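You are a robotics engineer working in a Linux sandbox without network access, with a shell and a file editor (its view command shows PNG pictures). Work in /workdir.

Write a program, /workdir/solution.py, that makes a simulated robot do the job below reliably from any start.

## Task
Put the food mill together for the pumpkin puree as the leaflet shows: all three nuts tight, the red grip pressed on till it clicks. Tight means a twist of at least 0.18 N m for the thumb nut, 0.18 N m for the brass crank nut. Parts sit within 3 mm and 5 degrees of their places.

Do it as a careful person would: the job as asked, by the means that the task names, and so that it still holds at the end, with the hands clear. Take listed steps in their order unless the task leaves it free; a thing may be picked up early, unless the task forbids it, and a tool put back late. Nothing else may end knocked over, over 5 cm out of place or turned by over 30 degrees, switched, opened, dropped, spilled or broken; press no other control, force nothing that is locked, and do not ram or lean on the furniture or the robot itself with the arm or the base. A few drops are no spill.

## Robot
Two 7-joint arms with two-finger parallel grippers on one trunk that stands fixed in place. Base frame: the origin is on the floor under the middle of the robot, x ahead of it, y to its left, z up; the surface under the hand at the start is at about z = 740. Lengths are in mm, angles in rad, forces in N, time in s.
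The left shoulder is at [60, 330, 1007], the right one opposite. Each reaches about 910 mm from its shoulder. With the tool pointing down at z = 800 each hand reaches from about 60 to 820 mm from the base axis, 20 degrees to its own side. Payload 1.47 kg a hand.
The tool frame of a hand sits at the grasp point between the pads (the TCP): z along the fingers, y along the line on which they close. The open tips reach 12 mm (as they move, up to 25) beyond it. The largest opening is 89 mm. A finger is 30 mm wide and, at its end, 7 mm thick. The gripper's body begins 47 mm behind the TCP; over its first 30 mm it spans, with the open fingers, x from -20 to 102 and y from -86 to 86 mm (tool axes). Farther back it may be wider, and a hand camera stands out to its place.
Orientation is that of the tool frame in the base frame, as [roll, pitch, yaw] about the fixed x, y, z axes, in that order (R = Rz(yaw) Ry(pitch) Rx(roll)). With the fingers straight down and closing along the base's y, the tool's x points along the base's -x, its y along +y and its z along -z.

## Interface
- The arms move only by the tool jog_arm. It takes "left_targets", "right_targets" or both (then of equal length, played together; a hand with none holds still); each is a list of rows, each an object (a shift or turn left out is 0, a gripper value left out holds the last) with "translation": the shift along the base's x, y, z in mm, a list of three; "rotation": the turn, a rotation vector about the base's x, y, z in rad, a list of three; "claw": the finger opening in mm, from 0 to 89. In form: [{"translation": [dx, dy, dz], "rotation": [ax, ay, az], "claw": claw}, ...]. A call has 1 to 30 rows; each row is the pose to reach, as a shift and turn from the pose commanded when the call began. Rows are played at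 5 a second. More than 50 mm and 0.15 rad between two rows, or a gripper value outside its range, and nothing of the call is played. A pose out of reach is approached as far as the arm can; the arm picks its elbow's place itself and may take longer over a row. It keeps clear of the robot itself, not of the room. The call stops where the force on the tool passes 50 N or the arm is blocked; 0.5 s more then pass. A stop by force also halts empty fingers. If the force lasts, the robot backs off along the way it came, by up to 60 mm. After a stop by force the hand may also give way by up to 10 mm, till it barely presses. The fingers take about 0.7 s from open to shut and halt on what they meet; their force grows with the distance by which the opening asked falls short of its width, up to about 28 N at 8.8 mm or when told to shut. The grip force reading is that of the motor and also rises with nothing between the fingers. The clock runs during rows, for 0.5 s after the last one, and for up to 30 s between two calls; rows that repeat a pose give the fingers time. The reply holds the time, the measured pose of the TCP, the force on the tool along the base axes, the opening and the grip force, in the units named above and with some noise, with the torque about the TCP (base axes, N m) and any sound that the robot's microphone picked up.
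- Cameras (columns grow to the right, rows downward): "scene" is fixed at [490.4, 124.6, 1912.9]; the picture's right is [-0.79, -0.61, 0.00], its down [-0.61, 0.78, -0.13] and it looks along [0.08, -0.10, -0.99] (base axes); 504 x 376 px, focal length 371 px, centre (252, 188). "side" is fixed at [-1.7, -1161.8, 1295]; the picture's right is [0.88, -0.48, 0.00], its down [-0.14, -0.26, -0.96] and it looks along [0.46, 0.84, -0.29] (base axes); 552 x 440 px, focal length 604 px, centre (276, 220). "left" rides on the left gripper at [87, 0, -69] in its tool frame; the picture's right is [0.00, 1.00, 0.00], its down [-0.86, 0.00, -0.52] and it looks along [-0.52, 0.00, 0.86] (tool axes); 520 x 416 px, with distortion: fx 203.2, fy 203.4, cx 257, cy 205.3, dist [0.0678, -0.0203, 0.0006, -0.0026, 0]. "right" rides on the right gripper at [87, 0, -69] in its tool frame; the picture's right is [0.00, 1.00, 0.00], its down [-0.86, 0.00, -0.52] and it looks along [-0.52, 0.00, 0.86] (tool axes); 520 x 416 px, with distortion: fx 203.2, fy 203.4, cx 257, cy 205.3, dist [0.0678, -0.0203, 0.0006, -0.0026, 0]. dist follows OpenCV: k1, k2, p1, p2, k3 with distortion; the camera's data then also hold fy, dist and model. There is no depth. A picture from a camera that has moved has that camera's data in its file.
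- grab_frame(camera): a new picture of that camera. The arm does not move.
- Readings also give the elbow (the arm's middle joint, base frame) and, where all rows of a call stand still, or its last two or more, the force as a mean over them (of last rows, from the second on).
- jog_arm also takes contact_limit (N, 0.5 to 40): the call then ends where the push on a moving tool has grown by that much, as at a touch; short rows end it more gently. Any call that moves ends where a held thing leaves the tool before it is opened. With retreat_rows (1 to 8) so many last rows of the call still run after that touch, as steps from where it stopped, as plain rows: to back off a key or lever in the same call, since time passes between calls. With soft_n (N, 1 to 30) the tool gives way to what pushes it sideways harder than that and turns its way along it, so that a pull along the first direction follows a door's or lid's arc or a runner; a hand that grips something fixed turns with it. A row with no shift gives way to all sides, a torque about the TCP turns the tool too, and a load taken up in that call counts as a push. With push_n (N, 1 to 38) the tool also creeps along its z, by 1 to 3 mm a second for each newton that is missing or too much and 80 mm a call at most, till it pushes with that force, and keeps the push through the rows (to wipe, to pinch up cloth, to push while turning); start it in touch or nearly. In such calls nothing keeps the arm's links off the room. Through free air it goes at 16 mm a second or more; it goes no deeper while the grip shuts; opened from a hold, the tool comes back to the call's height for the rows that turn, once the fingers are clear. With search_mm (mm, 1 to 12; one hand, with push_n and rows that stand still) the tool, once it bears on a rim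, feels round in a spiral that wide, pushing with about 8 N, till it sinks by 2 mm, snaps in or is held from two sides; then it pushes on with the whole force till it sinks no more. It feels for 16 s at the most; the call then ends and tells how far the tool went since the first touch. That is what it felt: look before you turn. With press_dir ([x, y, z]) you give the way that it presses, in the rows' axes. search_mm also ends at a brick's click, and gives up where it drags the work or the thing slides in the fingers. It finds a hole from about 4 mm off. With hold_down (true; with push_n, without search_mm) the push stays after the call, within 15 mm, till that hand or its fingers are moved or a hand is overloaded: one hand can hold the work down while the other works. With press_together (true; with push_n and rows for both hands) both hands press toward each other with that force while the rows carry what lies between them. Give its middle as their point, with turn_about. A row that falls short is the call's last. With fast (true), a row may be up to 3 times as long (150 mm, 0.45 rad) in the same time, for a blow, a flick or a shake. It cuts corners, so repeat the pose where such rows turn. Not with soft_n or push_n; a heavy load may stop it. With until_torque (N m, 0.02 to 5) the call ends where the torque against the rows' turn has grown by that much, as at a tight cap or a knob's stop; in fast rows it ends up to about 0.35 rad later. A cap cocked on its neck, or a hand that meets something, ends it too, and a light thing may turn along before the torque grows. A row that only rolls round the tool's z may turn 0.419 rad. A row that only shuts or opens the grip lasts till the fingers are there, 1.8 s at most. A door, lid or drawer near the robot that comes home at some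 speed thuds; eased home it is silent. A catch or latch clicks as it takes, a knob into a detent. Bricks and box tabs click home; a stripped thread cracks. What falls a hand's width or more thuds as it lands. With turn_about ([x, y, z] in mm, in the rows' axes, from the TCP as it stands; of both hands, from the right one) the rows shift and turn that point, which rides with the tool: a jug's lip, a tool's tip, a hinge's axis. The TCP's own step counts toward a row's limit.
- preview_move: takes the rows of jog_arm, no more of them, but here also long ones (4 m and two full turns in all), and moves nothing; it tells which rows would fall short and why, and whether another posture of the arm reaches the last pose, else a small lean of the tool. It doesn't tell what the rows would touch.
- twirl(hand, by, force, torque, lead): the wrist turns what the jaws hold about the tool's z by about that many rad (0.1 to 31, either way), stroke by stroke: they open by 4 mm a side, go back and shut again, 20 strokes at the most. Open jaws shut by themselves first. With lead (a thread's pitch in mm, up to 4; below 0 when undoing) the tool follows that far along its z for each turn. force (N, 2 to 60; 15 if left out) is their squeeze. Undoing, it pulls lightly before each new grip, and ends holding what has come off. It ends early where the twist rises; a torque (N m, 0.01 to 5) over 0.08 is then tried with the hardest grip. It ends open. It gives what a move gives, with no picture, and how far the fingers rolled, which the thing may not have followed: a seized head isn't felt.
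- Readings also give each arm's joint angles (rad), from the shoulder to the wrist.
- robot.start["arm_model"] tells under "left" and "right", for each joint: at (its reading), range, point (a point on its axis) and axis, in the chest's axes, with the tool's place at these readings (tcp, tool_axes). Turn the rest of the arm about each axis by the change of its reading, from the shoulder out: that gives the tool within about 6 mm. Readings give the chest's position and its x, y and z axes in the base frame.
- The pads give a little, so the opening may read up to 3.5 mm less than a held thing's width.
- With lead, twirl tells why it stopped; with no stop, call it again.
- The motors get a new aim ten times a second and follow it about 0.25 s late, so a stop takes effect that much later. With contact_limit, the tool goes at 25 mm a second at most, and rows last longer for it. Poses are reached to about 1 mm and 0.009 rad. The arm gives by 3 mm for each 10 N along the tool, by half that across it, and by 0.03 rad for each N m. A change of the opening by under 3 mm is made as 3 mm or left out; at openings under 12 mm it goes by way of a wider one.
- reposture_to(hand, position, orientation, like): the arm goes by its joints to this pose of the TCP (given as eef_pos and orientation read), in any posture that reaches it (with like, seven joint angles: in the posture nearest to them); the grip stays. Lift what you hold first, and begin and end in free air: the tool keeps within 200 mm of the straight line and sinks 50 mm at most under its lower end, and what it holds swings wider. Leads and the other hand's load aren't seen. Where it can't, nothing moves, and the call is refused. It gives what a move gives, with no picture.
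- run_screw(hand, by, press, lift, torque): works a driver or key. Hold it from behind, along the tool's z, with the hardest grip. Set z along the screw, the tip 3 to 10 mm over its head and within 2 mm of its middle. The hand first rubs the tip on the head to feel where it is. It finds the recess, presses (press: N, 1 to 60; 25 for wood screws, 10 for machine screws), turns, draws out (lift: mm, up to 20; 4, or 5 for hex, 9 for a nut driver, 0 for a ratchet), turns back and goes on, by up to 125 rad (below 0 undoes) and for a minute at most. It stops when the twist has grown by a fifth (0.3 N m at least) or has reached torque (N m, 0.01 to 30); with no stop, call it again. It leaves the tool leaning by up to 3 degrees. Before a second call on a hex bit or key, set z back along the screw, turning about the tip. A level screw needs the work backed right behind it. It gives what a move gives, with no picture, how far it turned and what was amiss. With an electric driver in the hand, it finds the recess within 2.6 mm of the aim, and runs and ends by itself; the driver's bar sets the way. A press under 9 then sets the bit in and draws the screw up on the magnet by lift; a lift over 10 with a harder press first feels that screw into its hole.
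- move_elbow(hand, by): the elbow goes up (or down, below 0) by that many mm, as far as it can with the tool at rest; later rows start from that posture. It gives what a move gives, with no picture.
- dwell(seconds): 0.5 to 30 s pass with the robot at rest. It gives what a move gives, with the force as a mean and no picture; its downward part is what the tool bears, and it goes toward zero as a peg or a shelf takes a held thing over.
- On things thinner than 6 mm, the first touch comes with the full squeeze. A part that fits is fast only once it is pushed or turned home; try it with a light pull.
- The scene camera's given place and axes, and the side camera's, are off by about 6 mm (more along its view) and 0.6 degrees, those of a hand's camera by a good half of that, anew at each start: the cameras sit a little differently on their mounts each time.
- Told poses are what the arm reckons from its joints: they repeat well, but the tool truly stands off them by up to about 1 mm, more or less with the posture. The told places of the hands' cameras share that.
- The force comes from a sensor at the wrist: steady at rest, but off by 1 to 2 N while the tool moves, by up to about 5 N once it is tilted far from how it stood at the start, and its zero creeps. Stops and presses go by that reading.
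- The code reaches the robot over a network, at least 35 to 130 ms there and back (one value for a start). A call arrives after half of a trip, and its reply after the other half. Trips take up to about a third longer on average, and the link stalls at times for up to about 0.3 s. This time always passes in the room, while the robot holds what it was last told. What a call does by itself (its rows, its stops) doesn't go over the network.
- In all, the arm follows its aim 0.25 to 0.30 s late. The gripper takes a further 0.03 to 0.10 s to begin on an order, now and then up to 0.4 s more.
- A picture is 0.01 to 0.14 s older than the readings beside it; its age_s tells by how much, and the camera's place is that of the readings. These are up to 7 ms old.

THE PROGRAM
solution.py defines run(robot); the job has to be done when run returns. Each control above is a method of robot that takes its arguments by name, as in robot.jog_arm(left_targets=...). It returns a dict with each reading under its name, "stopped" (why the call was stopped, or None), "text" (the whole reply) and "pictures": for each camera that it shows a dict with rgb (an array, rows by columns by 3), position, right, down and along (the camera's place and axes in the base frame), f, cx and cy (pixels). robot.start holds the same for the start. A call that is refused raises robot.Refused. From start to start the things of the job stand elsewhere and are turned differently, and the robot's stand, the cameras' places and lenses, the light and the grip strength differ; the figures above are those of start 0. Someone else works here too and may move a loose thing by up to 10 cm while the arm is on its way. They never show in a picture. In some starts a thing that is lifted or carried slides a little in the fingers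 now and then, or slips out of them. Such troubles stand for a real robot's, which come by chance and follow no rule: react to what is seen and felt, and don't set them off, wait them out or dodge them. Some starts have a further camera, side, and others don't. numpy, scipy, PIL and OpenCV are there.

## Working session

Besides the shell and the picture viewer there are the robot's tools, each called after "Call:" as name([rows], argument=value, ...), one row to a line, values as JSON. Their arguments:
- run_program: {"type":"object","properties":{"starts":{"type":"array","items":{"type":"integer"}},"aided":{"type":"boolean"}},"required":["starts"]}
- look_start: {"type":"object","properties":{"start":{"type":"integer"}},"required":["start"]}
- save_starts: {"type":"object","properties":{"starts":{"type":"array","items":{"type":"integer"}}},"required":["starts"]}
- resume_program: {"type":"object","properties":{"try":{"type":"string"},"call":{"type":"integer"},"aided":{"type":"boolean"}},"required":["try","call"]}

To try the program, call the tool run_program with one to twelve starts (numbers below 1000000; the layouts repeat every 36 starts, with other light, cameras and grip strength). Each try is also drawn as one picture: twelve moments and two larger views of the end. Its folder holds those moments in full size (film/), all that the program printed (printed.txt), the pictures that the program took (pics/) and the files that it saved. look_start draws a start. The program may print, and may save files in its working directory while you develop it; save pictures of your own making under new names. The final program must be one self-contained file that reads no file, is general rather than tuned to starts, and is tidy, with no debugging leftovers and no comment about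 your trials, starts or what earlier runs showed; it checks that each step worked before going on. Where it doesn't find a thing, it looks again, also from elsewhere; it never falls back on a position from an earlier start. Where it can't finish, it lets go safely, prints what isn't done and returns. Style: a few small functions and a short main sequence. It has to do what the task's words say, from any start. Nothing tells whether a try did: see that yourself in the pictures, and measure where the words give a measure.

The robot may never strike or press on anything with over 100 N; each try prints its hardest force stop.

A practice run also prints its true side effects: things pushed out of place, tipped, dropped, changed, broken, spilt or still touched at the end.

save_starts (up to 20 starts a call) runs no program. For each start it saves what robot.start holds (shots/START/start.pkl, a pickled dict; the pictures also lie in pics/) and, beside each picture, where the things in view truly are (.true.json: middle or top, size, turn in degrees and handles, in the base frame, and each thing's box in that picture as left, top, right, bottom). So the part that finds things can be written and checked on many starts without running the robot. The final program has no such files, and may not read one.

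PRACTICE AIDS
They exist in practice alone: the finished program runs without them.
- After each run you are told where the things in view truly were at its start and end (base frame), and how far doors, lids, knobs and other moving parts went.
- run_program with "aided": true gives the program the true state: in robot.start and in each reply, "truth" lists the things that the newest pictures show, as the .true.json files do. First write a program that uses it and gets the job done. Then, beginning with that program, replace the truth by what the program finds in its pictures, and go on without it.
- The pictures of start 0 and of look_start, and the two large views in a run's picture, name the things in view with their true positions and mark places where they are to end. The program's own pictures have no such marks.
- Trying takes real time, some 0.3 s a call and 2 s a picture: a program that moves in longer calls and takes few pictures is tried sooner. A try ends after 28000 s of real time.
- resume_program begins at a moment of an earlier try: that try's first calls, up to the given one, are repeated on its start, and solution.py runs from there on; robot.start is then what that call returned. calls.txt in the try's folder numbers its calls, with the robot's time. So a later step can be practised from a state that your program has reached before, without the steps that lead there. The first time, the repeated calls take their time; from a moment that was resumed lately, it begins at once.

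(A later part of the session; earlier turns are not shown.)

```bash
cd /workdir; cat > dev/lg.sh <<'E'
#!/bin/bash
# lg.sh RUN START from to : compact log
awk -v a=${3:-0} -v b=${4:-99999} '($1+0>=a && $1+0<=b) || $1 !~ /^[0-9]+$/' /workdir/runs/$1_start$2/log.txt | sed -E "s/ T \[[^]]*\]//; s/ q \[[^]]*\]//; s/ +/ /g; s/\[ /[/g; s/ \]/]/g; s/the force on the tool changed by as much as was asked.*/TOUCH/; s/'contact_limit'/cl/; s/ w[0-9]+ / /" | cut -c1-${W:-200}
E
chmod +x dev/lg.sh; dev/lg.sh 017 0 0 135 | grep -v look
```

```text
 1 t4 . r rep [309.9 -329.9 1064.] [179.9 -0.1 -0.1] F [0.1, -0.2, 0.2] g 88.8 Ey -331.9 
 2 t5 . r 2 [310.4 -329.5 1059.8] [179.9 -0.1 0.1] F [0.0, -0.1, 0.3] g 88.8 Ey -332.9 
 3 t8 . l rep [399.8 300. 1005.7] [180. -25.1 0.] F [-0.1, 0.0, -0.5] g 88.8 Ey 305.0 
 4 t10 . l 2 [400.4 300.1 1000.2] [-179.9 -24.4 -0.1] F [0.2, -0.2, -0.4] g 88.8 Ey 305.0 
 6 t12 . l rep [670.4 320.3 1000.] [179.9 -29.9 0.] F [0.1, -0.3, -0.3] g 88.8 Ey 313.1 
 8 t14 . l rep [679.5 149.5 1000.4] [180. -30.1 -0.1] F [-0.1, 0.0, -0.3] g 88.8 Ey 290.0 
 10 t16 . l rep [480.1 70.1 1000.4] [-180. -26.3 0.] F [0.0, -0.2, -0.2] g 88.8 Ey 312.0 
 12 t19 . l 2 [479.7 69.9 1014.6] [-180. -26.3 0.] F [0.3, -0.3, -0.4] g 88.8 Ey 313.0 
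 13 t20 . l rep [310. 329.8 1060.] [179.8 -0.2 -0.2] F [0.5, 0.0, 0.2] g 88.8 Ey 308.1 
 14 t22 . r rep [399.4 -299.9 1029.6] [179.9 -24.7 -0.1] F [0.0, -0.1, 0.2] g 88.8 Ey -347.1 
 15 t23 . r 2 [400.4 -299.9 1000.5] [179.9 -24.9 -0.1] F [0.0, 0.0, 0.3] g 88.8 Ey -346.1 
 17 t26 . r rep [670.2 -319.7 999.8] [179.9 -29.8 0.1] F [0.0, -0.2, 0.4] g 88.8 Ey -327.1 
 19 t27 . r rep [680.4 -149.4 999.7] [180. -30.1 0.] F [0.1, 0.4, 0.2] g 88.8 Ey -291.1 
 21 t29 . r rep [479.9 -69.6 1000.1] [-180. -26.4 0.1] F [0.1, -0.3, 0.1] g 88.8 Ey -327.9 
 22 t29 = find 0.38 bowl [628.8 -34.7 806.] y-89.8 t0.0 ERR [1.8 -0.7 0.] (y-90 t0)
 23 t35 . r rep [617.6 -59.9 970.] [179.9 -0.3 -71.5] F [0.0, -0.1, 0.1] g 88.8 Ey -242.0 
 24 t36 . r 2 [617.6 -60.9 965.7] [-179.8 0.4 -71.6] F [-0.1, -0.2, 0.2] g 88.8 Ey -243.9 
 26 t40 . r rep [618. -60.8 965.3] [-179.8 0.1 25.8] F [0.3, -0.1, 0.0] g 88.8 Ey -249.2 
 28 t43 . r rep [617.9 -60.8 965.3] [-179.9 0. 123.3] F [0.0, 0.1, 0.1] g 88.8 Ey -247.0 
 29 t43 = calibrate True [-1.8 -0.9 -3.5] [-0.2 0.1 0.2] bowl [626.2 -35.2 806.] y-90.5 t0.0 ERR [-0.8 -1.2 0.] (y-90 t0)
 30 t46 . r 2 [618. -60.5 977.] [-179.9 0. 123.2] F [0.0, -0.4, 0.2] g 88.8 Ey -247.0 
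 31 t49 . r rep [309.7 -330.1 1060.4] [-179.9 -0.3 0.] F [-0.1, -0.3, 0.2] g 88.8 Ey -330.0 
 32 t52 . l rep [583.8 -39.1 975.7] [179.9 -0.1 -132.4] F [0.0, 0.1, -0.2] g 88.8 Ey 205.9 
 33 t53 . l 2 [582.7 -37.2 965.5] [179.9 0. -132.5] F [-0.1, 0.1, -0.2] g 88.8 Ey 208.0 
 35 t56 . l rep [583.3 -38.4 965.6] [179.9 0. -35.1] F [0.1, -0.2, 0.0] g 88.8 Ey 207.0 
 37 t59 . l rep [584.2 -38.2 965.1] [179.9 0. 62.4] F [0.1, -0.1, -0.1] g 88.8 Ey 207.0 
 38 t59 = calibrate True [0.2 0.5 2.4] [-0.3 0.1 0.1] bowl [626.3 -33.5 806.] y-89.8 t0.0 ERR [-0.7 0.5 0.] (y-90 t0)
 38 t59 = find_wall 547
 38 t59 = find_wall 547
 38 t59 = find 0.62 leaflet [868. -38.7 874.5] y-2.8 t0.0 ERR [1. 2.3 1.5] (y-93 t0)
 38 t59 = find 0.73 leaflet [876.1 -662.4 874.5] y-0.6 t0.0 ERR [9.1 -621.4 1.5] (y-93 t0)
 38 t59 = find 0.39 sieve disc [524.8 181. 747.1] y-4.6 t1.5 ERR [-0.2 1. -2.9] (y-105 t0)
 38 t59 = find 0.53 paddle [369.6 -204.6 792.8] y-109.2 t1.2 ERR [2.6 0.4 -1.2] (y-109 t0)
 38 t59 = find 0.64 cross bar [704.9 361.4 755.9] y2.9 t1.9 ERR [-0.1 1.4 -2.1] (y3 t0)
 38 t59 = find 0.52 crank [639.9 170.7 749.8] y95.1 t1.0 ERR [0.9 1.7 -2.2] (y95 t0)
 38 t59 = find 0.50 red grip [746.2 210.2 750.3] y6.3 t88.3 ERR [-0.8 1.2 -2.7] (y-154 t83)
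 38 t59 = find 0.43 brass nut [587.6 -327.2 753.2] y-1.0 t3.9 ERR [-0.4 -0.2 -1.8] (y-39 t0)
 38 t59 = find 0.60 first thumb nut [423.8 -91.7 745.6] y3.3 t3.8 ERR [0.8 1.3 -1.4] (y-55 t0)
 38 t59 = find 0.55 second thumb nut [715.8 -315.5 753.7] y-0.4 t4.0 ERR [-0.2 0.5 -1.3] (y-76 t0)
 38 t59 = find 0.56 sleeve [434.9 -40.4 762.7] y3.9 t1.2 ERR [1.9 0.6 -0.3] (y40 t0)
 38 t59 > mount sieve disc
 38 t59 > locate sieve disc
 39 t91 . l rep [455. 101.5 935.7] [179.9 -25.6 0.] F [0.2, 0.1, -0.3] g 88.8 Ey 336.0 
 40 t92 . l 2 [454.5 100.8 930.8] [-179.7 -26. -0.1] F [-0.1, -0.2, -0.2] g 88.8 Ey 333.8 
 42 t94 . l rep [454.3 261.2 930.2] [179.9 -25.7 -0.3] F [0.0, -0.1, -0.3] g 88.8 Ey 343.2 
 43 t94 = find 0.40 sieve disc [524.7 180.2 749.1] y-1.6 t2.1 ERR [-0.3 0.2 -0.9] (y-105 t0)
 43 t94 = stand_upright sieve disc [525. 181.3 748.7] y-1.6 t0.0 ERR [-0. 1.3 -1.3] (y-105 t0)
 43 t94 = plan_carry 0.75 left lean 8>8 yaw -17>-30 goal [615.4 -59.1 773.]
 43 t94 > pick sieve disc
 44 t97 . l rep [515.4 183.7 869.6] [-180. -8. -16.8] F [-0.3, -0.2, 0.2] g 88.8 Ey 306.8 
 45 t98 . l 2 [515.4 184.8 829.4] [-179.9 -7.9 -16.5] F [0.3, 0.2, 0.1] g 35.7 Ey 299.9 
 47 t102 . l 17 {cl: 4} [522.8 181. 774.9] [-180. -7.9 -16.4] F [0.0, 0.2, -0.3] g 35.7 Ey 287.0 
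 48 t104 . l 2 [522.7 181.1 775.] [-179.9 -8. -16.4] F [-0.1, 0.4, -0.1] g 18.0 Ey 287.0 
 48 t104 = pick m0.55 gap 18.0 sieve disc [524.9 181.4 748.9] y-1.7 t0.0 ERR [-0.1 1.4 -1.1] (y-105 t0)
 48 t104 > insert 
 49 t105 . l 5 [522.9 182.1 918.9] [-180. -7.9 -16.4] F [0.1, -0.3, -1.0] g 18.0 Ey 313.0 
 50 t107 . l rep [613.2 -59.5 940.] [-179.8 -7.9 -29.6] F [0.1, -0.2, -0.8] g 18.0 Ey 205.0 
 51 t109 . l 2 [613.3 -58.4 901.7] [-180. -8.1 -29.5] F [-0.3, -0.2, -1.0] g 18.0 Ey 203.0 
 52 t109 = refit_load from [-3.1 -0.9 36.5] moved [0.1 -0.3 -0.6] [-0. 0.1 -0.] sieve disc [615.6 -58.3 876.2] y-14.8 t0.2 ERR [0.6 0.7 -0.8] (y-118 t0)
 52 t109 load match 0.65/61
 52 t109 = refit_mill True m0.52/389 bowl [626.5 -33.6 806.] y-89.8 t0.0 ERR [-0.5 0.4 0.] (y-90 t0)
 53 t115 . l 26 {cl: 4} [613.2 -58.7 814.9] [-180. -8.1 -29.5] F [-0.1, -0.1, -0.8] g 18.0 Ey 192.1 
 54 t115 = refit_load from [-3.1 -1.2 35.9] moved [0.2 -0.1 0.] [0.1 -0.2 -0.] sieve disc [615.8 -58.7 789.4] y-14.7 t0.1 ERR [0.8 1.3 -0.6] (y-118 t0)
 54 t115 load match 0.66/61
 54 t115 = refit_mill True m0.31/22 bowl [626.9 -33.7 806.] y-89.8 t0.0 ERR [-0.1 0.3 0.] (y-90 t0)
 55 t116 . l 2 [613.2 -60.1 814.7] [-180. -8.1 -29.5] F [-0.3, -0.3, -1.0] g 18.0 Ey 192.1 
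 56 t118 . l 5 {cl: 4} [613.9 -60.8 808.1] [-180. -8.1 -29.5] F [0.1, -0.4, -0.1] g 18.0 Ey 191.0 ["stopped in row 5 (left hand): TOUCH
 56 t118 = lower True above -0.9
 57 t120 . l 3 [613.9 -60.8 808.1] [-180. -8.1 -29.5] F [-0.1, -0.3, -0.1] g 36.0 Ey 191.0 
 57 t120 = insert 
 58 t121 . l 5 [613.9 -60.6 853.5] [-180. -8.1 -29.5] F [0.3, -0.4, -0.1] g 36.0 Ey 196.7 
 59 t121 = refit_mill True m0.50/221 bowl [626.5 -33.5 806.] y-89.8 t0.0 ERR [-0.5 0.5 0.] (y-90 t0)
 59 t121 = refit_part m0.57/87 sieve disc [616. -60.2 783.1] y-14.1 t0.2 ERR [1. 0.8 -0.9] (y-118 t0)
 59 t121 = sits True sieve disc
 59 t121 = mount MOUNTED sieve disc
 59 t121 > mount paddle
 59 t121 > locate paddle
 60 t123 . l 3 [613.4 -60.7 908.1] [-180. -8.1 -29.5] F [-0.1, -0.2, 0.0] g 36.0 Ey 203.0 
 61 t126 . l rep [309.8 330.6 1060.2] [179.8 0. 0.1] F [-0.7, -0.4, -0.1] g 36.0 Ey 329.9 
 62 t127 . r rep [400.6 -279.6 995.3] [179.8 -2. 0.1] F [-0.1, -0.1, 0.2] g 88.8 Ey -342.0 
 63 t128 . r 3 [399. -280.5 930.1] [-179.9 -2.1 0.] F [0.1, 0.1, 0.2] g 88.8 Ey -339.0 
 65 t131 . r rep [400.2 -121.2 930.5] [-179.9 -2.2 0.] F [0.0, -0.2, 0.1] g 88.8 Ey -335.0 
 66 t131 = find 0.51 paddle [368.1 -206. 791.8] y-111.5 t0.3 ERR [1.1 -1. -2.2] (y-109 t0)
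 66 t131 = stand_upright paddle [368.1 -205.5 792.6] y-109.3 t0.0 ERR [1.1 -0.5 -1.4] (y-109 t0)
 66 t131 = plan_carry 0.35 right lean 0>0 yaw -19>76 goal [616. -60.2 776.3]
 66 t131 > pick paddle
 67 t136 . r rep [353.5 -201.7 913.4] [-180. 0.1 -19.2] F [0.2, 0.1, 0.3] g 88.8 Ey -364.0 
 68 t138 . r 2 [352.5 -198.5 880.2] [179.9 0.2 -19.2] F [0.0, 0.0, 0.2] g 29.7 Ey -356.0 
 69 t138 FAILED in pick the paddle is not where it was
 70 t140 . r 2 [352.1 -198.7 905.3] [179.9 0.2 -19.2] F [0.1, -0.2, 0.1] g 29.7 Ey -361.8 
 71 t141 . r rep [545.6 -139. 929.9] [179.9 -25.4 0.] F [-0.1, 0.1, 0.1] g 29.7 Ey -310.0 
 72 t142 . r 2 [545.5 -139. 930.1] [-179.8 -26. -0.1] F [0.0, 0.0, 0.1] g 88.5 Ey -310.0 
 74 t144 . r rep [546.1 20.9 930.3] [179.8 -25.8 -0.2] F [0.0, 0.0, 0.0] g 88.5 Ey -249.0 
 75 t144 = refit_mill True m0.51/899 bowl [626.4 -35.3 806.] y-90.4 t0.0 ERR [-0.6 -1.3 0.] (y-90 t0)
 75 t144 = refit_mill True m0.50/894 bowl [626.5 -35.4 806.] y-90.4 t0.0 ERR [-0.5 -1.4 0.] (y-90 t0)
 75 t144 > locate paddle
 76 t146 . r rep [400. -120.3 930.3] [-180. -1.7 -0.1] F [0.0, -0.1, 0.0] g 88.5 Ey -335.8 
 78 t148 . r rep [400.1 -280.8 930.6] [-179.9 -1.6 -0.1] F [0.1, -0.1, 0.5] g 88.5 Ey -340.0 
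 79 t148 = find 0.50 paddle [311.3 -210. 791.4] y-95.6 t15.3 ERR [1.3 1. -1.6] (y-95 t15)
 79 t148 = stand_upright paddle [311.3 -210. 791.4] y-95.6 t15.3 ERR [1.3 1. -1.6] (y-95 t15)
 79 t148 = plan_carry 0.46 right lean 13>8 yaw -35>45 goal [615.8 -62. 776.3]
 79 t148 > pick paddle
 80 t153 . r rep [309.3 -192.5 906.5] [166.6 -0.7 -34.7] F [0.0, 0.0, 0.3] g 88.5 Ey -364.0 
 81 t154 . r 2 [309.1 -192.2 882.1] [166.5 -0.2 -34.7] F [0.1, 0.0, -0.1] g 30.3 Ey -356.1 
 83 t159 . r 18 {cl: 4} [301.9 -204.9 827.3] [167.6 0. -34.6] F [0.0, 0.2, 0.0] g 30.3 Ey -345.2 
 84 t160 . r 2 [301.9 -204.8 827.3] [167.7 0. -34.6] F [0.0, 0.3, 0.2] g 12.0 Ey -345.2 
 84 t160 = pick m0.45 gap 12.0 paddle [310.8 -211.1 789.9] y-95.7 t15.0 ERR [0.8 -0.1 -3.1] (y-95 t15)
 84 t160 > insert 
 85 t162 . r 4 [302.1 -204.7 924.3] [167.6 0. -34.6] F [0.1, 0.0, -1.2] g 12.0 Ey -375.2 
 86 t165 . r rep [614.4 -62.9 953.3] [-179.5 -8.1 45.6] F [0.1, -0.3, -1.1] g 12.0 Ey -261.0 
 87 t165 = refit_load from [-10.5 0.4 88.] moved [0.3 0.2 -0.4] [-0. 0.7 1.9] paddle [620.2 -46.6 919.4] y-16.5 t0.8 ERR [1.2 0.4 -1.6] (y-14 t1)
 87 t165 load match 0.66/177
 87 t165 = refit_mill True m0.63/368 bowl [626.2 -35.1 806.] y-90.5 t0.0 ERR [-0.8 -1.1 0.] (y-90 t0)
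 87 t165 = refit_part m0.72/31 sieve disc [615.4 -61.6 783.1] y-14.7 t0.1 ERR [0.4 -0.6 -0.9] (y-118 t0)
 88 t170 . r 20 {cl: 4} [614.7 -62.7 888.4] [180. -7.4 47.6] F [0.0, -0.2, -1.0] g 12.0 Ey -254.0 
 89 t170 = refit_load from [-10.2 0.7 87.6] moved [0. -0.3 0.4] [0. 0.1 0.3] paddle [619.8 -46.6 853.9] y-14.8 t0.2 ERR [0.8 0.4 -2.1] (y-13 t0)
 89 t170 load match 0.64/178
 89 t170 = refit_mill True m0.58/319 bowl [626.5 -35.1 806.] y-90.5 t0.0 ERR [-0.5 -1.1 0.] (y-90 t0)
 89 t170 = refit_part m0.68/38 sieve disc [615.9 -61.6 782.9] y-14.9 t0.3 ERR [0.9 -0.6 -1.1] (y-118 t0)
 90 t172 . r 2 [615.2 -62.2 889.] [180. -7.4 47.6] F [0.2, -0.2, -1.0] g 12.0 Ey -252.9 
 91 t174 . r 10 {cl: 4} [615.4 -62.4 862.7] [180. -7.5 47.6] F [0.3, 0.1, 0.5] g 12.0 Ey -249.9 ["stopped in row 10 (right hand): TOUCH
 91 t174 = lower True above -2.1
 92 t176 . r 3 [615.4 -62.6 863.7] [180. -7.5 47.6] F [0.2, 0.1, 0.2] g 30.0 Ey -249.9 
 92 t176 = insert 
 93 t177 . r 5 [615.3 -62.5 908.8] [180. -7.5 47.6] F [0.1, -0.3, 0.2] g 30.0 Ey -256.0 
 94 t177 = refit_mill True m0.62/326 bowl [626.2 -34.8 806.] y-90.6 t0.0 ERR [-0.8 -0.8 0.] (y-90 t0)
 94 t177 = refit_part m0.59/239 paddle [620.3 -45.9 829.9] y-13.6 t0.0 ERR [0.3 1.1 -0.1] (y-13 t0)
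 94 t177 = sits True paddle
 94 t177 = mount MOUNTED paddle
 94 t177 > mount sleeve
 94 t177 > locate sleeve
 95 t179 . r 2 [615.2 -62.9 942.2] [180. -7.5 47.6] F [0.3, -0.1, 0.4] g 30.0 Ey -260.0 
 96 t181 . r rep [399.7 -120.7 930.3] [-179.9 -18.8 -0.2] F [0.1, -0.2, 0.2] g 30.0 Ey -359.0 
 97 t182 . r 2 [400.7 -119.6 929.9] [179.7 -18.3 0.2] F [0.4, -0.1, 0.1] g 88.8 Ey -358.0 
 99 t185 . r rep [399.9 38.2 930.5] [-179.9 -18.6 0.] F [-0.1, -0.1, 0.1] g 88.8 Ey -284.0 
 100 t185 = find 0.68 sleeve [433.7 -40.7 762.5] y3.6 t1.4 ERR [0.7 0.3 -0.5] (y40 t0)
 100 t185 = stand_upright sleeve [433.8 -41.1 762.6] y3.6 t0.0 ERR [0.8 -0.1 -0.4] (y40 t0)
 100 t185 = plan_carry 0.69 right lean 0>0 yaw 49>31 goal [616.6 -61.4 806.]
 100 t185 > pick sleeve
 101 t190 . r rep [433.6 -41.4 865.1] [-179.8 -0.2 48.6] F [0.1, -0.2, 0.2] g 88.8 Ey -274.1 
 102 t191 . r 2 [433.8 -40.4 847.3] [-179.9 0.3 48.5] F [0.3, 0.1, 0.1] g 39.9 Ey -268.0 
 104 t195 . r 17 {cl: 4} [433.8 -41.4 792.4] [179.5 -0.1 48.5] F [0.0, -0.1, 0.2] g 39.9 Ey -250.1 
 105 t197 . r 2 [433.8 -41.4 792.7] [179.5 -0.1 48.5] F [0.3, -0.2, 0.6] g 21.6 Ey -250.1 
 105 t197 = pick m0.63 gap 21.6 sleeve [433.9 -41.2 763.] y3.6 t0.0 ERR [0.9 -0.2 -0.] (y40 t0)
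 105 t197 > insert 
 106 t198 . r 4 [433.5 -41.3 926.3] [179.5 -0.1 48.5] F [0.2, -0.4, 0.1] g 21.6 Ey -289.0 
 107 t200 . r rep [616.3 -61.5 968.9] [179.7 -0.2 31.5] F [0.2, -0.3, 0.1] g 21.6 Ey -243.9 
 108 t201 . r 2 [616.4 -61.6 962.2] [179.4 0. 31.2] F [-0.1, -0.3, 0.0] g 21.6 Ey -247.2 
 109 t201 = refit_load from [0.1 -0.6 53.2] moved [-0.2 0.2 -0.5] [-0.4 -0.1 -0.] sleeve [616.4 -61.6 933.] y-13.6 t0.5 ERR [0.4 -0.6 -1.] (y22 t0)
 109 t201 load match 0.72/50
 109 t201 = refit_mill True m0.61/413 bowl [626. -35. 806.] y-90.4 t0.0 ERR [-1. -1. 0.] (y-90 t0)
 109 t201 = refit_part m0.65/248 paddle [620.2 -45.9 829.5] y-13.3 t0.5 ERR [0.2 1.1 -0.5] (y-13 t0)
 110 t204 . r 7 {cl: 4} [617.1 -61.2 942.8] [179.9 0. 31.2] F [0.4, 0.0, 0.3] g 21.6 Ey -246.1 
 111 t204 = refit_load from [-0.1 -0.3 52.7] moved [0.3 0.2 0.2] [0. -0.3 0.] sleeve [617.4 -61. 913.4] y-13.6 t0.5 ERR [0.4 -0. -0.6] (y22 t0)
 111 t204 load match 0.68/53
 111 t204 = refit_mill True m0.58/397 bowl [626.1 -35. 806.] y-90.5 t0.0 ERR [-0.9 -1. 0.] (y-90 t0)
 111 t204 = refit_part m0.69/223 paddle [620.3 -45.9 829.3] y-13.1 t0.6 ERR [0.3 1.1 -0.7] (y-13 t0)
 112 t206 . r 2 [616.1 -61.8 942.8] [-180. -0.6 31.9] F [0.0, -0.2, 0.1] g 21.6 Ey -248.3 
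 113 t211 . r 27 {cl: 4} [616.8 -61.3 858.6] [179.9 -0.6 31.9] F [0.2, 0.1, 0.7] g 21.6 Ey -241.8 ["stopped in row 26 (right hand): TOUCH
 113 t211 = lower True above -0.3
 114 t213 . r 3 [616.8 -61.3 858.5] [179.9 -0.6 31.9] F [-0.1, 0.0, 0.3] g 39.6 Ey -241.8 
 114 t213 = insert 
 115 t215 . r 5 [616. -61.8 904.] [179.9 -0.6 31.9] F [0.2, 0.0, 0.1] g 39.6 Ey -245.8 
 116 t215 = refit_mill True m0.54/376 bowl [626.5 -35.3 806.] y-90.5 t0.0 ERR [-0.5 -1.3 -0.] (y-90 t0)
 116 t215 = refit_part m0.54/75 sleeve [617.5 -61.5 829.4] y-15.6 t0.4 ERR [0.5 -0.5 -0.6] (y23 t0)
 116 t215 = sits True sleeve
 116 t215 = mount MOUNTED sleeve
 116 t215 > mount cross bar
 116 t215 > locate cross bar
 117 t216 . r 2 [616.4 -61.5 940.7] [179.9 -0.7 31.9] F [0.1, -0.2, 0.0] g 39.6 Ey -248.9 
 118 t219 . r rep [309.8 -330.2 1059.7] [-179.8 -0.1 -0.2] F [0.0, -0.1, 0.1] g 39.6 Ey -330.0 
 119 t221 . l rep [634.7 281.6 962.3] [180. -25.9 0.2] F [0.0, -0.2, -0.3] g 36.0 Ey 323.3 
 120 t223 . l 2 [635. 281. 929.9] [179.7 -25.6 -0.2] F [-0.1, -0.3, -0.2] g 88.8 Ey 323.0 
 122 t225 . l rep [634.9 411.4 929.7] [-179.9 -25.8 -0.2] F [0.3, -0.5, -0.1] g 88.8 Ey 345.0 
 123 t225 = find 0.75 cross bar [705.5 361.5 756.9] y2.9 t1.3 ERR [0.5 1.5 -1.1] (y3 t0)
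 123 t225 = stand_upright cross bar [705.2 361.5 756.7] y2.9 t0.0 ERR [0.2 1.5 -1.3] (y3 t0)
 123 t225 = plan_carry 1.70 left lean 0>0 yaw 3>-91 goal [615.3 -60.7 853.4]
 123 t225 > pick cross bar
 124 t228 . l rep [665.2 360.1 883.1] [-180. -0.2 2.8] F [0.2, -0.2, -0.3] g 88.8 Ey 338.0 
 125 t230 . l 3 [664.8 359.3 833.3] [-179.9 0.3 2.8] F [-0.3, -0.1, -0.4] g 46.5 Ey 338.0 
 127 t234 . l 17 {cl: 4} [665.4 359.2 779.6] [-179.9 0.3 2.8] F [0.2, -0.1, -0.1] g 46.5 Ey 338.1 
 128 t236 . l 2 [666.2 358.9 780.3] [179.7 0. 2.9] F [-0.3, 0.0, 1.7] g 27.9 Ey 339.0 
 128 t236 = pick m0.71 gap 27.9 cross bar [705.3 361.5 756.8] y2.9 t0.0 ERR [0.3 1.5 -1.2] (y3 t0)
 128 t236 > insert 
 129 t237 . l 3 [665.9 359.4 860.7] [179.7 0.1 2.9] F [0.4, -0.4, -1.0] g 27.9 Ey 338.1 
 130 t239 . l rep [615.1 -21.1 942.9] [179.5 0.1 -90.4] F [0.4, 0.1, -1.1] g 27.9 Ey 206.0 
 131 t241 . l 2 [615.2 -21.4 935.7] [179.8 -0.2 -90.4] F [0.0, -0.4, -1.1] g 27.9 Ey 207.7 
 132 t241 = refit_load from [39.2 -0.8 26.5] moved [0.9 -0.2 0.] [-0.3 0. 0.] cross bar [615.8 -61.6 912.3] y-90.5 t0.3 ERR [0.8 0.4 -0.7] (y-91 t0)
 132 t241 load match 0.59/91
 132 t241 = refit_mill True m0.66/204 bowl [627.3 -33.9 806.] y-89.7 t0.0 ERR [0.3 0.1 -0.] (y-90 t0)
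 133 t244 . l 7 {cl: 4} [615.1 -19.6 916.5] [-179.8 0.2 -89.9] F [-0.1, -0.4, -0.8] g 27.9 Ey 206.9 
 134 t244 = refit_load from [40.1 -1. 26.6] moved [-0.5 0.5 -0.1] [0.2 -0.1 -0.] cross bar [615.7 -59.1 892.9] y-89.9 t0.5 ERR [0.7 0.9 -1.1] (y-90 t1)
 134 t244 load match 0.57/92
 134 t244 = refit_mill True m0.62/184 bowl [626.4 -33.4 806.] y-89.8 t0.0 ERR [-0.6 0.6 0.] (y-90 t0)
 135 t245 . l 2 [615.1 -19.8 916.4] [179.8 -0.1 -89.9] F [-0.1, -0.4, -1.0] g 27.9 Ey 207.8 
 File "solution.py", line 1510, in run
 _run(_Proxy(robot))
 ~~~~^^^^^^^^^^^^^^^
 File "solution.py", line 1350, in run
 fasten_bar(arms, nut)
 ~~~~~~~~~~^^^^^^^^^^^
 File "solution.py", line 1293, in fasten_bar
 arm, arc = run_down(arms, nut, 2)
 ~~~~~~~~^^^^^^^^^^^^^^
 File "solution.py", line 1444, in g
 r = f(*a, **kw)
 File "solution.py", line 1270, in run_down
 turned, seated = stroke(arm, arc[:int(left / 0.133) + 2], 3 if tilt(arc[0] @ DOWN) < 0.01 else 1, push, 0.12)
 ~~~~~~^^^^^^^^^^^^^^^^^^^^^^^^^^^^^^^^^^^^^^^^^^^^^^^^^^^^^^^^^^^^^^^^^^^^^^^^^^^^^^^^^^^^^^
 File "solution.py", line 1444, in g
 r = f(*a, **kw)
 File "solution.py", line 1251, in stroke
 arm.follow([*arc[index():0:-stride], arc[0]])
 ~~~~~~~~~~^^^^^^^^^^^^^^^^^^^^^^^^^^^^^^^^^^^
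 File "solution.py", line 698, in follow
 self.confirm(poses[-1], self.play([*poses, poses[-1]], claw))
 ~~~~~~~~~^^^^^^^^^^^^^^^^^^^^^^^^^^^
 File "solution.py", line 691, in play
 reply = self.robot.jog_arm(**{f'{self.side}_targets': rows}, **options)
 File "solution.py", line 1398, in call
 o = getattr(self.r, name)(**kw)
 ~~~~~~~~~~~~^^
Refused: row 1 steps farther than a row can; nothing moved
```

```bash
cd /workdir; dev/lg.sh 017 0 135 195 | grep -v "look\|^ *File\|^ *~\|load match" | head -90
```

```text
 135 t245 . l 2 [615.1 -19.8 916.4] [179.8 -0.1 -89.9] F [-0.1, -0.4, -1.0] g 27.9 Ey 207.8 
 136 t248 . l 14 {cl: 4} [614.9 -19.3 879.5] [179.8 0. -89.8] F [0.0, -0.2, 0.3] g 27.9 Ey 206.1 ["stopped in row 13 (left hand): TOUCH
 136 t248 = lower True above -0.3
 137 t250 . l 3 [614.8 -19.3 880.6] [179.8 -0.1 -89.9] F [-0.1, -0.3, 0.2] g 46.5 Ey 206.1 
 137 t250 = insert 
 138 t252 . l 5 [615.1 -19.7 925.6] [179.8 -0.1 -89.9] F [0.3, -0.3, 0.1] g 46.5 Ey 209.0 
 139 t252 = refit_mill True m0.62/234 bowl [626.4 -33.7 806.] y-89.8 t0.0 ERR [-0.6 0.3 0.] (y-90 t0)
 139 t252 = refit_part m0.48/89 cross bar [615.2 -58.6 856.4] y-89.9 t0.1 ERR [0.2 1.4 -0.6] (y-90 t0)
 139 t252 = sits True cross bar
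 139 t252 = mount MOUNTED cross bar
 139 t252 > mount first thumb nut
 139 t252 > locate first thumb nut
 140 t253 . l 2 [615. -19.4 947.6] [179.8 -0.1 -89.8] F [0.4, 0.1, 0.1] g 46.5 Ey 209.1 
 141 t256 . l rep [310.3 329.8 1060.4] [180. -0.1 0.] F [0.1, -0.2, -0.6] g 46.5 Ey 333.1 
 142 t257 . r rep [399.5 -171.6 982.8] [179.8 -16. 0.1] F [0.0, -0.3, 0.3] g 39.6 Ey -376.0 
 143 t259 . r 3 [399.6 -171.6 931.3] [-179.7 -16.7 -0.2] F [0.0, -0.1, 0.1] g 88.5 Ey -365.9 
 145 t261 . r rep [400.7 -12.6 931.4] [-180. -16.3 -0.2] F [0.1, -0.1, 0.3] g 88.5 Ey -311.0 
 146 t261 = find 0.71 first thumb nut [422.8 -92.8 745.6] y6.0 t3.5 ERR [-0.2 0.2 -1.4] (y-55 t0)
 146 t261 = stand_upright first thumb nut [422.9 -92.7 745.9] y6.0 t0.0 ERR [-0.1 0.3 -1.1] (y-55 t0)
 146 t261 = plan_carry 0.90 right lean 0>0 yaw 66>15 goal [615.8 -165.2 866.8]
 146 t261 > pick first thumb nut
 147 t268 . r rep [422.9 -92.3 861.5] [-179.9 -0.2 65.9] F [0.0, -0.2, -0.2] g 88.5 Ey -295.0 
 148 t269 . r 2 [423.1 -93.2 820.1] [179.8 0.2 66.] F [0.0, -0.1, 0.2] g 42.9 Ey -279.0 
 150 t274 . r 17 {cl: 4} [422.7 -92.7 766.6] [-179.7 0. 66.] F [-0.1, -0.2, 0.2] g 42.9 Ey -261.9 
 151 t275 . r 2 [422.7 -92.7 766.6] [-179.7 0. 66.] F [0.0, -0.1, 0.4] g 25.2 Ey -263.0 
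 151 t275 = pick m0.67 gap 25.2 first thumb nut [423. -92.9 746.6] y6.0 t0.0 ERR [-0. 0.1 -0.4] (y-55 t0)
 151 t275 > insert 
 152 t277 . r 4 [422.8 -92.6 862.1] [-179.7 0. 66.] F [0.0, -0.1, -0.2] g 25.2 Ey -296.1 
 153 t278 . r rep [505.7 -123.5 909.2] [-179.7 0. 44.3] F [-0.3, -0.2, 0.1] g 25.2 Ey -289.9 
 154 t279 . r rep [616.2 -164.7 931.] [-179.7 -0.2 15.2] F [0.0, -0.5, -0.3] g 25.2 Ey -285.1 
 155 t280 . r 2 [615.4 -165.1 925.1] [-179.9 0.2 15.2] F [0.1, -0.2, -0.1] g 25.2 Ey -283.8 
 156 t280 = refit_load from [-0.1 0.5 27.5] moved [0.9 0. 0.2] [0.1 3.7 -0.] first thumb nut [615.8 -165.4 904.9] y-44.8 t3.5 ERR [0.8 -0.4 -1.1] (y-105 t0)
 156 t280 = refit_mill True m0.53/218 bowl [627.2 -35.4 806.] y-90.2 t0.0 ERR [0.2 -1.4 0.] (y-90 t0)
 157 t283 . r 7 {cl: 4} [616.5 -166. 905.] [-179.3 3.6 14.7] F [0.0, -0.3, 0.2] g 25.2 Ey -280.0 
 158 t283 = refit_load from [0.8 0.5 27.7] moved [0.2 -0.1 0.1] [-0.1 0.1 0.] first thumb nut [615.8 -166.3 884.7] y-45.3 t0.4 ERR [0.8 -0.3 -1.3] (y-106 t4)
 158 t283 = refit_mill True m0.49/189 bowl [627.5 -35.2 806.] y-90.3 t0.0 ERR [0.5 -1.2 0.] (y-90 t0)
 159 t284 . r 2 [616.4 -165.9 905.] [180. 3.8 14.7] F [-0.1, -0.1, 0.0] g 25.2 Ey -279.2 
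 160 t286 . r 6 {cl: 4} [616. -166.1 892.] [180. 3.8 14.7] F [0.3, -0.3, 0.5] g 24.9 Ey -278.1 ["stopped in row 6 (right hand): TOUCH
 160 t286 = lower True above -2.6
 161 t288 . r 3 [616. -166. 892.1] [180. 3.8 14.7] F [0.0, -0.6, 0.2] g 42.3 Ey -278.1 
 161 t288 = insert 
 162 t290 . r 5 [615.4 -166.1 937.4] [180. 3.8 14.7] F [0.1, -0.3, -0.2] g 42.3 Ey -281.1 
 163 t290 = refit_mill True m0.53/189 bowl [627.4 -35.4 806.] y-90.3 t0.0 ERR [0.4 -0.4 -0.] (y-90 t0)
 163 t290 = refit_part m0.66/60 first thumb nut [616.4 -166.3 874.1] y-45.3 t0.0 ERR [1.4 -0.3 1.1] (y-103 t0)
 163 t290 = sits True first thumb nut
 163 t290 = mount MOUNTED first thumb nut
 163 t290 > run_down first thumb nut
 164 t292 . r rep [616.4 -166.4 940.2] [179.8 0.1 16.2] F [0.0, 0.0, -0.1] g 42.3 Ey -285.1 
 165 t293 . r 2 [616.7 -166.1 923.2] [-179.6 -0.1 16.2] F [-0.2, -0.2, 0.4] g 42.3 Ey -285.1 
 166 t293 = refit_mill True m0.56/187 bowl [627. -35.4 806.] y-90.3 t0.0 ERR [-0. -0.4 -0.] (y-90 t0)
 166 t293 = refit_part m0.66/60 first thumb nut [616. -166.2 873.9] y-45.3 t0.1 ERR [1. -0.2 0.9] (y-103 t0)
 167 t296 . r 12 {cl: 4} [615.8 -166.1 887.4] [179.9 -0.2 16.2] F [-0.2, -0.1, 0.2] g 42.3 Ey -282.0 
 168 t298 . r 8 [615.8 -166.8 888.7] [180. 0.4 153.2] F [-0.1, -0.4, 0.0] g 42.3 Ey -318.2 
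 169 t300 . r 2 [615.6 -167.1 888.8] [-179.9 0.4 153.1] F [-0.6, -1.3, 0.4] g 25.2 Ey -318.2 
 170 t303 . r 13 {'until_torque': 0.12} [617.5 -165.6 888.] [179.9 0. -121.] F [3.2, -1.0, 1.4] g 24.0 Ey -249.2 
 171 t304 . r 3 [616.6 -165.2 887.8] [179.9 0. -120.9] F [0.1, -0.2, 0.3] g 36.9 Ey -249.0 
 171 t304 = stroke 4.79 False
 172 t308 . r 14 [615.6 -166.3 887.7] [180. 0. 153.3] F [-0.2, -0.1, 0.4] g 36.9 Ey -316.9 
 173 t309 . r 2 [615.6 -167.9 887.7] [-179.8 0.1 153.1] F [-0.8, -2.6, 0.8] g 24.3 Ey -316.9 
 174 t313 . r 13 {'until_torque': 0.12} [616.2 -168.7 887.4] [179.9 -0.3 -120.7] F [-1.4, -5.5, 0.4] g 24.0 Ey -249.1 
 175 t314 . r 3 [616.2 -164.7 887.4] [179.9 -0.2 -120.7] F [0.1, -0.4, 0.0] g 37.2 Ey -247.9 
 175 t314 = stroke 4.79 False
 176 t318 . r 14 [616.4 -166.6 888.4] [-180. -0.4 153.4] F [-0.1, -0.4, -0.1] g 37.2 Ey -316.8 
 177 t319 . r 2 [616. -167.6 888.1] [179.7 -0.2 153.1] F [-1.2, -2.8, 0.2] g 24.9 Ey -316.8 
 178 t323 . r 13 {'until_torque': 0.12} [615.8 -168.2 887.7] [-179.7 -0.1 -120.8] F [-1.3, -5.5, 1.5] g 24.0 Ey -249.1 
 179 t324 . r 3 [616. -165. 887.5] [179.9 0.1 -120.8] F [-0.1, -0.1, -0.1] g 37.2 Ey -248.0 
 179 t324 = stroke 4.79 False
 180 t328 . r 14 [615.9 -166.1 888.6] [180. 0. 153.3] F [-0.1, -0.3, 0.1] g 37.2 Ey -316.2 
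 181 t329 . r 2 [616. -167. 888.7] [-179.8 0.1 153.2] F [-0.3, -2.7, 0.7] g 24.9 Ey -316.2 
 182 t332 . r 13 {'until_torque': 0.12} [616.2 -168.6 888.] [-179.8 -0.2 -121.1] F [-1.9, -6.1, 2.1] g 24.3 Ey -248.1 
 183 t334 . r 3 [615.8 -164.9 888.1] [-179.9 -0.2 -120.7] F [0.2, -0.2, 0.2] g 37.2 Ey -247.0 
 183 t334 = stroke 4.79 False
 184 t337 . r 14 [616.2 -167.1 889.] [179.7 0.2 153.3] F [0.0, -0.2, 0.0] g 37.2 Ey -316.0 
 185 t339 . r 2 [616. -167.3 888.7] [179.8 0.2 153.2] F [-0.4, -0.9, -0.2] g 24.9 Ey -316.0 
 186 t342 . r 13 {'until_torque': 0.12} [616.4 -168.1 887.8] [-179.7 -0.1 -121.1] F [-0.5, -3.7, 2.0] g 24.3 Ey -248.0 
 187 t344 . r 3 [615.9 -165.2 887.7] [-179.7 -0.1 -121.2] F [0.1, -0.6, 0.1] g 37.2 Ey -247.0 
 187 t344 = stroke 4.79 False
 188 t347 . r 14 [616. -166.2 888.1] [179.7 0.1 153.5] F [-0.3, -0.4, 0.1] g 37.2 Ey -316.1 
 189 t349 . r 2 [615.7 -167.3 888.3] [179.8 0.1 153.3] F [-1.5, -2.5, 0.5] g 24.9 Ey -316.1 
 190 t352 . r 13 {'until_torque': 0.12} [616.9 -168.2 887.2] [-179.8 -0.2 -121.1] F [-1.5, -4.8, 0.6] g 24.3 Ey -247.0 
 191 t354 . r 3 [616. -165.2 887.2] [-179.8 -0.2 -120.6] F [0.0, -0.4, -0.2] g 37.2 Ey -246.1 
 191 t354 = stroke 4.79 False
 191 t354 REFUSED jog_arm row 1 steps farther than a row can; nothing moved
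 191 t354 Traceback (most recent call last):
 _run(_Proxy(robot))
 fasten_bar(arms, nut)
 arm, arc = run_down(arms, nut, 2)
 r = f(*a, **kw)
 turned, seated = stroke(arm, arc[:int(left / 0.133) + 2], 3 if tilt(arc[0] @ DOWN) < 0.01 else 1, push, 0.12)
 r = f(*a, **kw)
```

```bash
cd /workdir; grep -n "run_down\|tighten\|stroke\|FAILED\|MOUNTED" runs/017_start12/log.txt | cut -c1-120 | head -60
```

```text
96:  60 t122 w263  = mount MOUNTED sieve disc
141:  83 t160 w335  = mount MOUNTED paddle
190: 110 t208 w421  = mount MOUNTED sleeve
234: 134 t244 w476  = mount MOUNTED cross bar
262: 150 t270 w517    FAILED in insert the bowl is not where it was
322: 186 t324 w600  = mount MOUNTED first thumb nut
323: 186 t324 w600  > run_down first thumb nut
334: 194 t336 w614   = stroke 0.00 True
335: 194 t336 w614  > tighten right arc 37
341: 199 t349 w634   = stroke 4.79 False
348: 205 t370 w663   = stroke 4.79 False
355: 211 t390 w689   = stroke 4.79 False
362: 217 t410 w715   = stroke 4.79 False
369: 223 t431 w739   = stroke 4.79 False
376: 229 t452 w774   = stroke 4.79 False
383: 235 t474 w819   = stroke 4.79 False
390: 241 t494 w860   = stroke 4.79 False
397: 247 t514 w901   = stroke 3.86 True
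404: 253 t532 w937   = stroke 3.99 True
408: 255 t533 w940   FAILED in tighten the first thumb nut did not get tight
```

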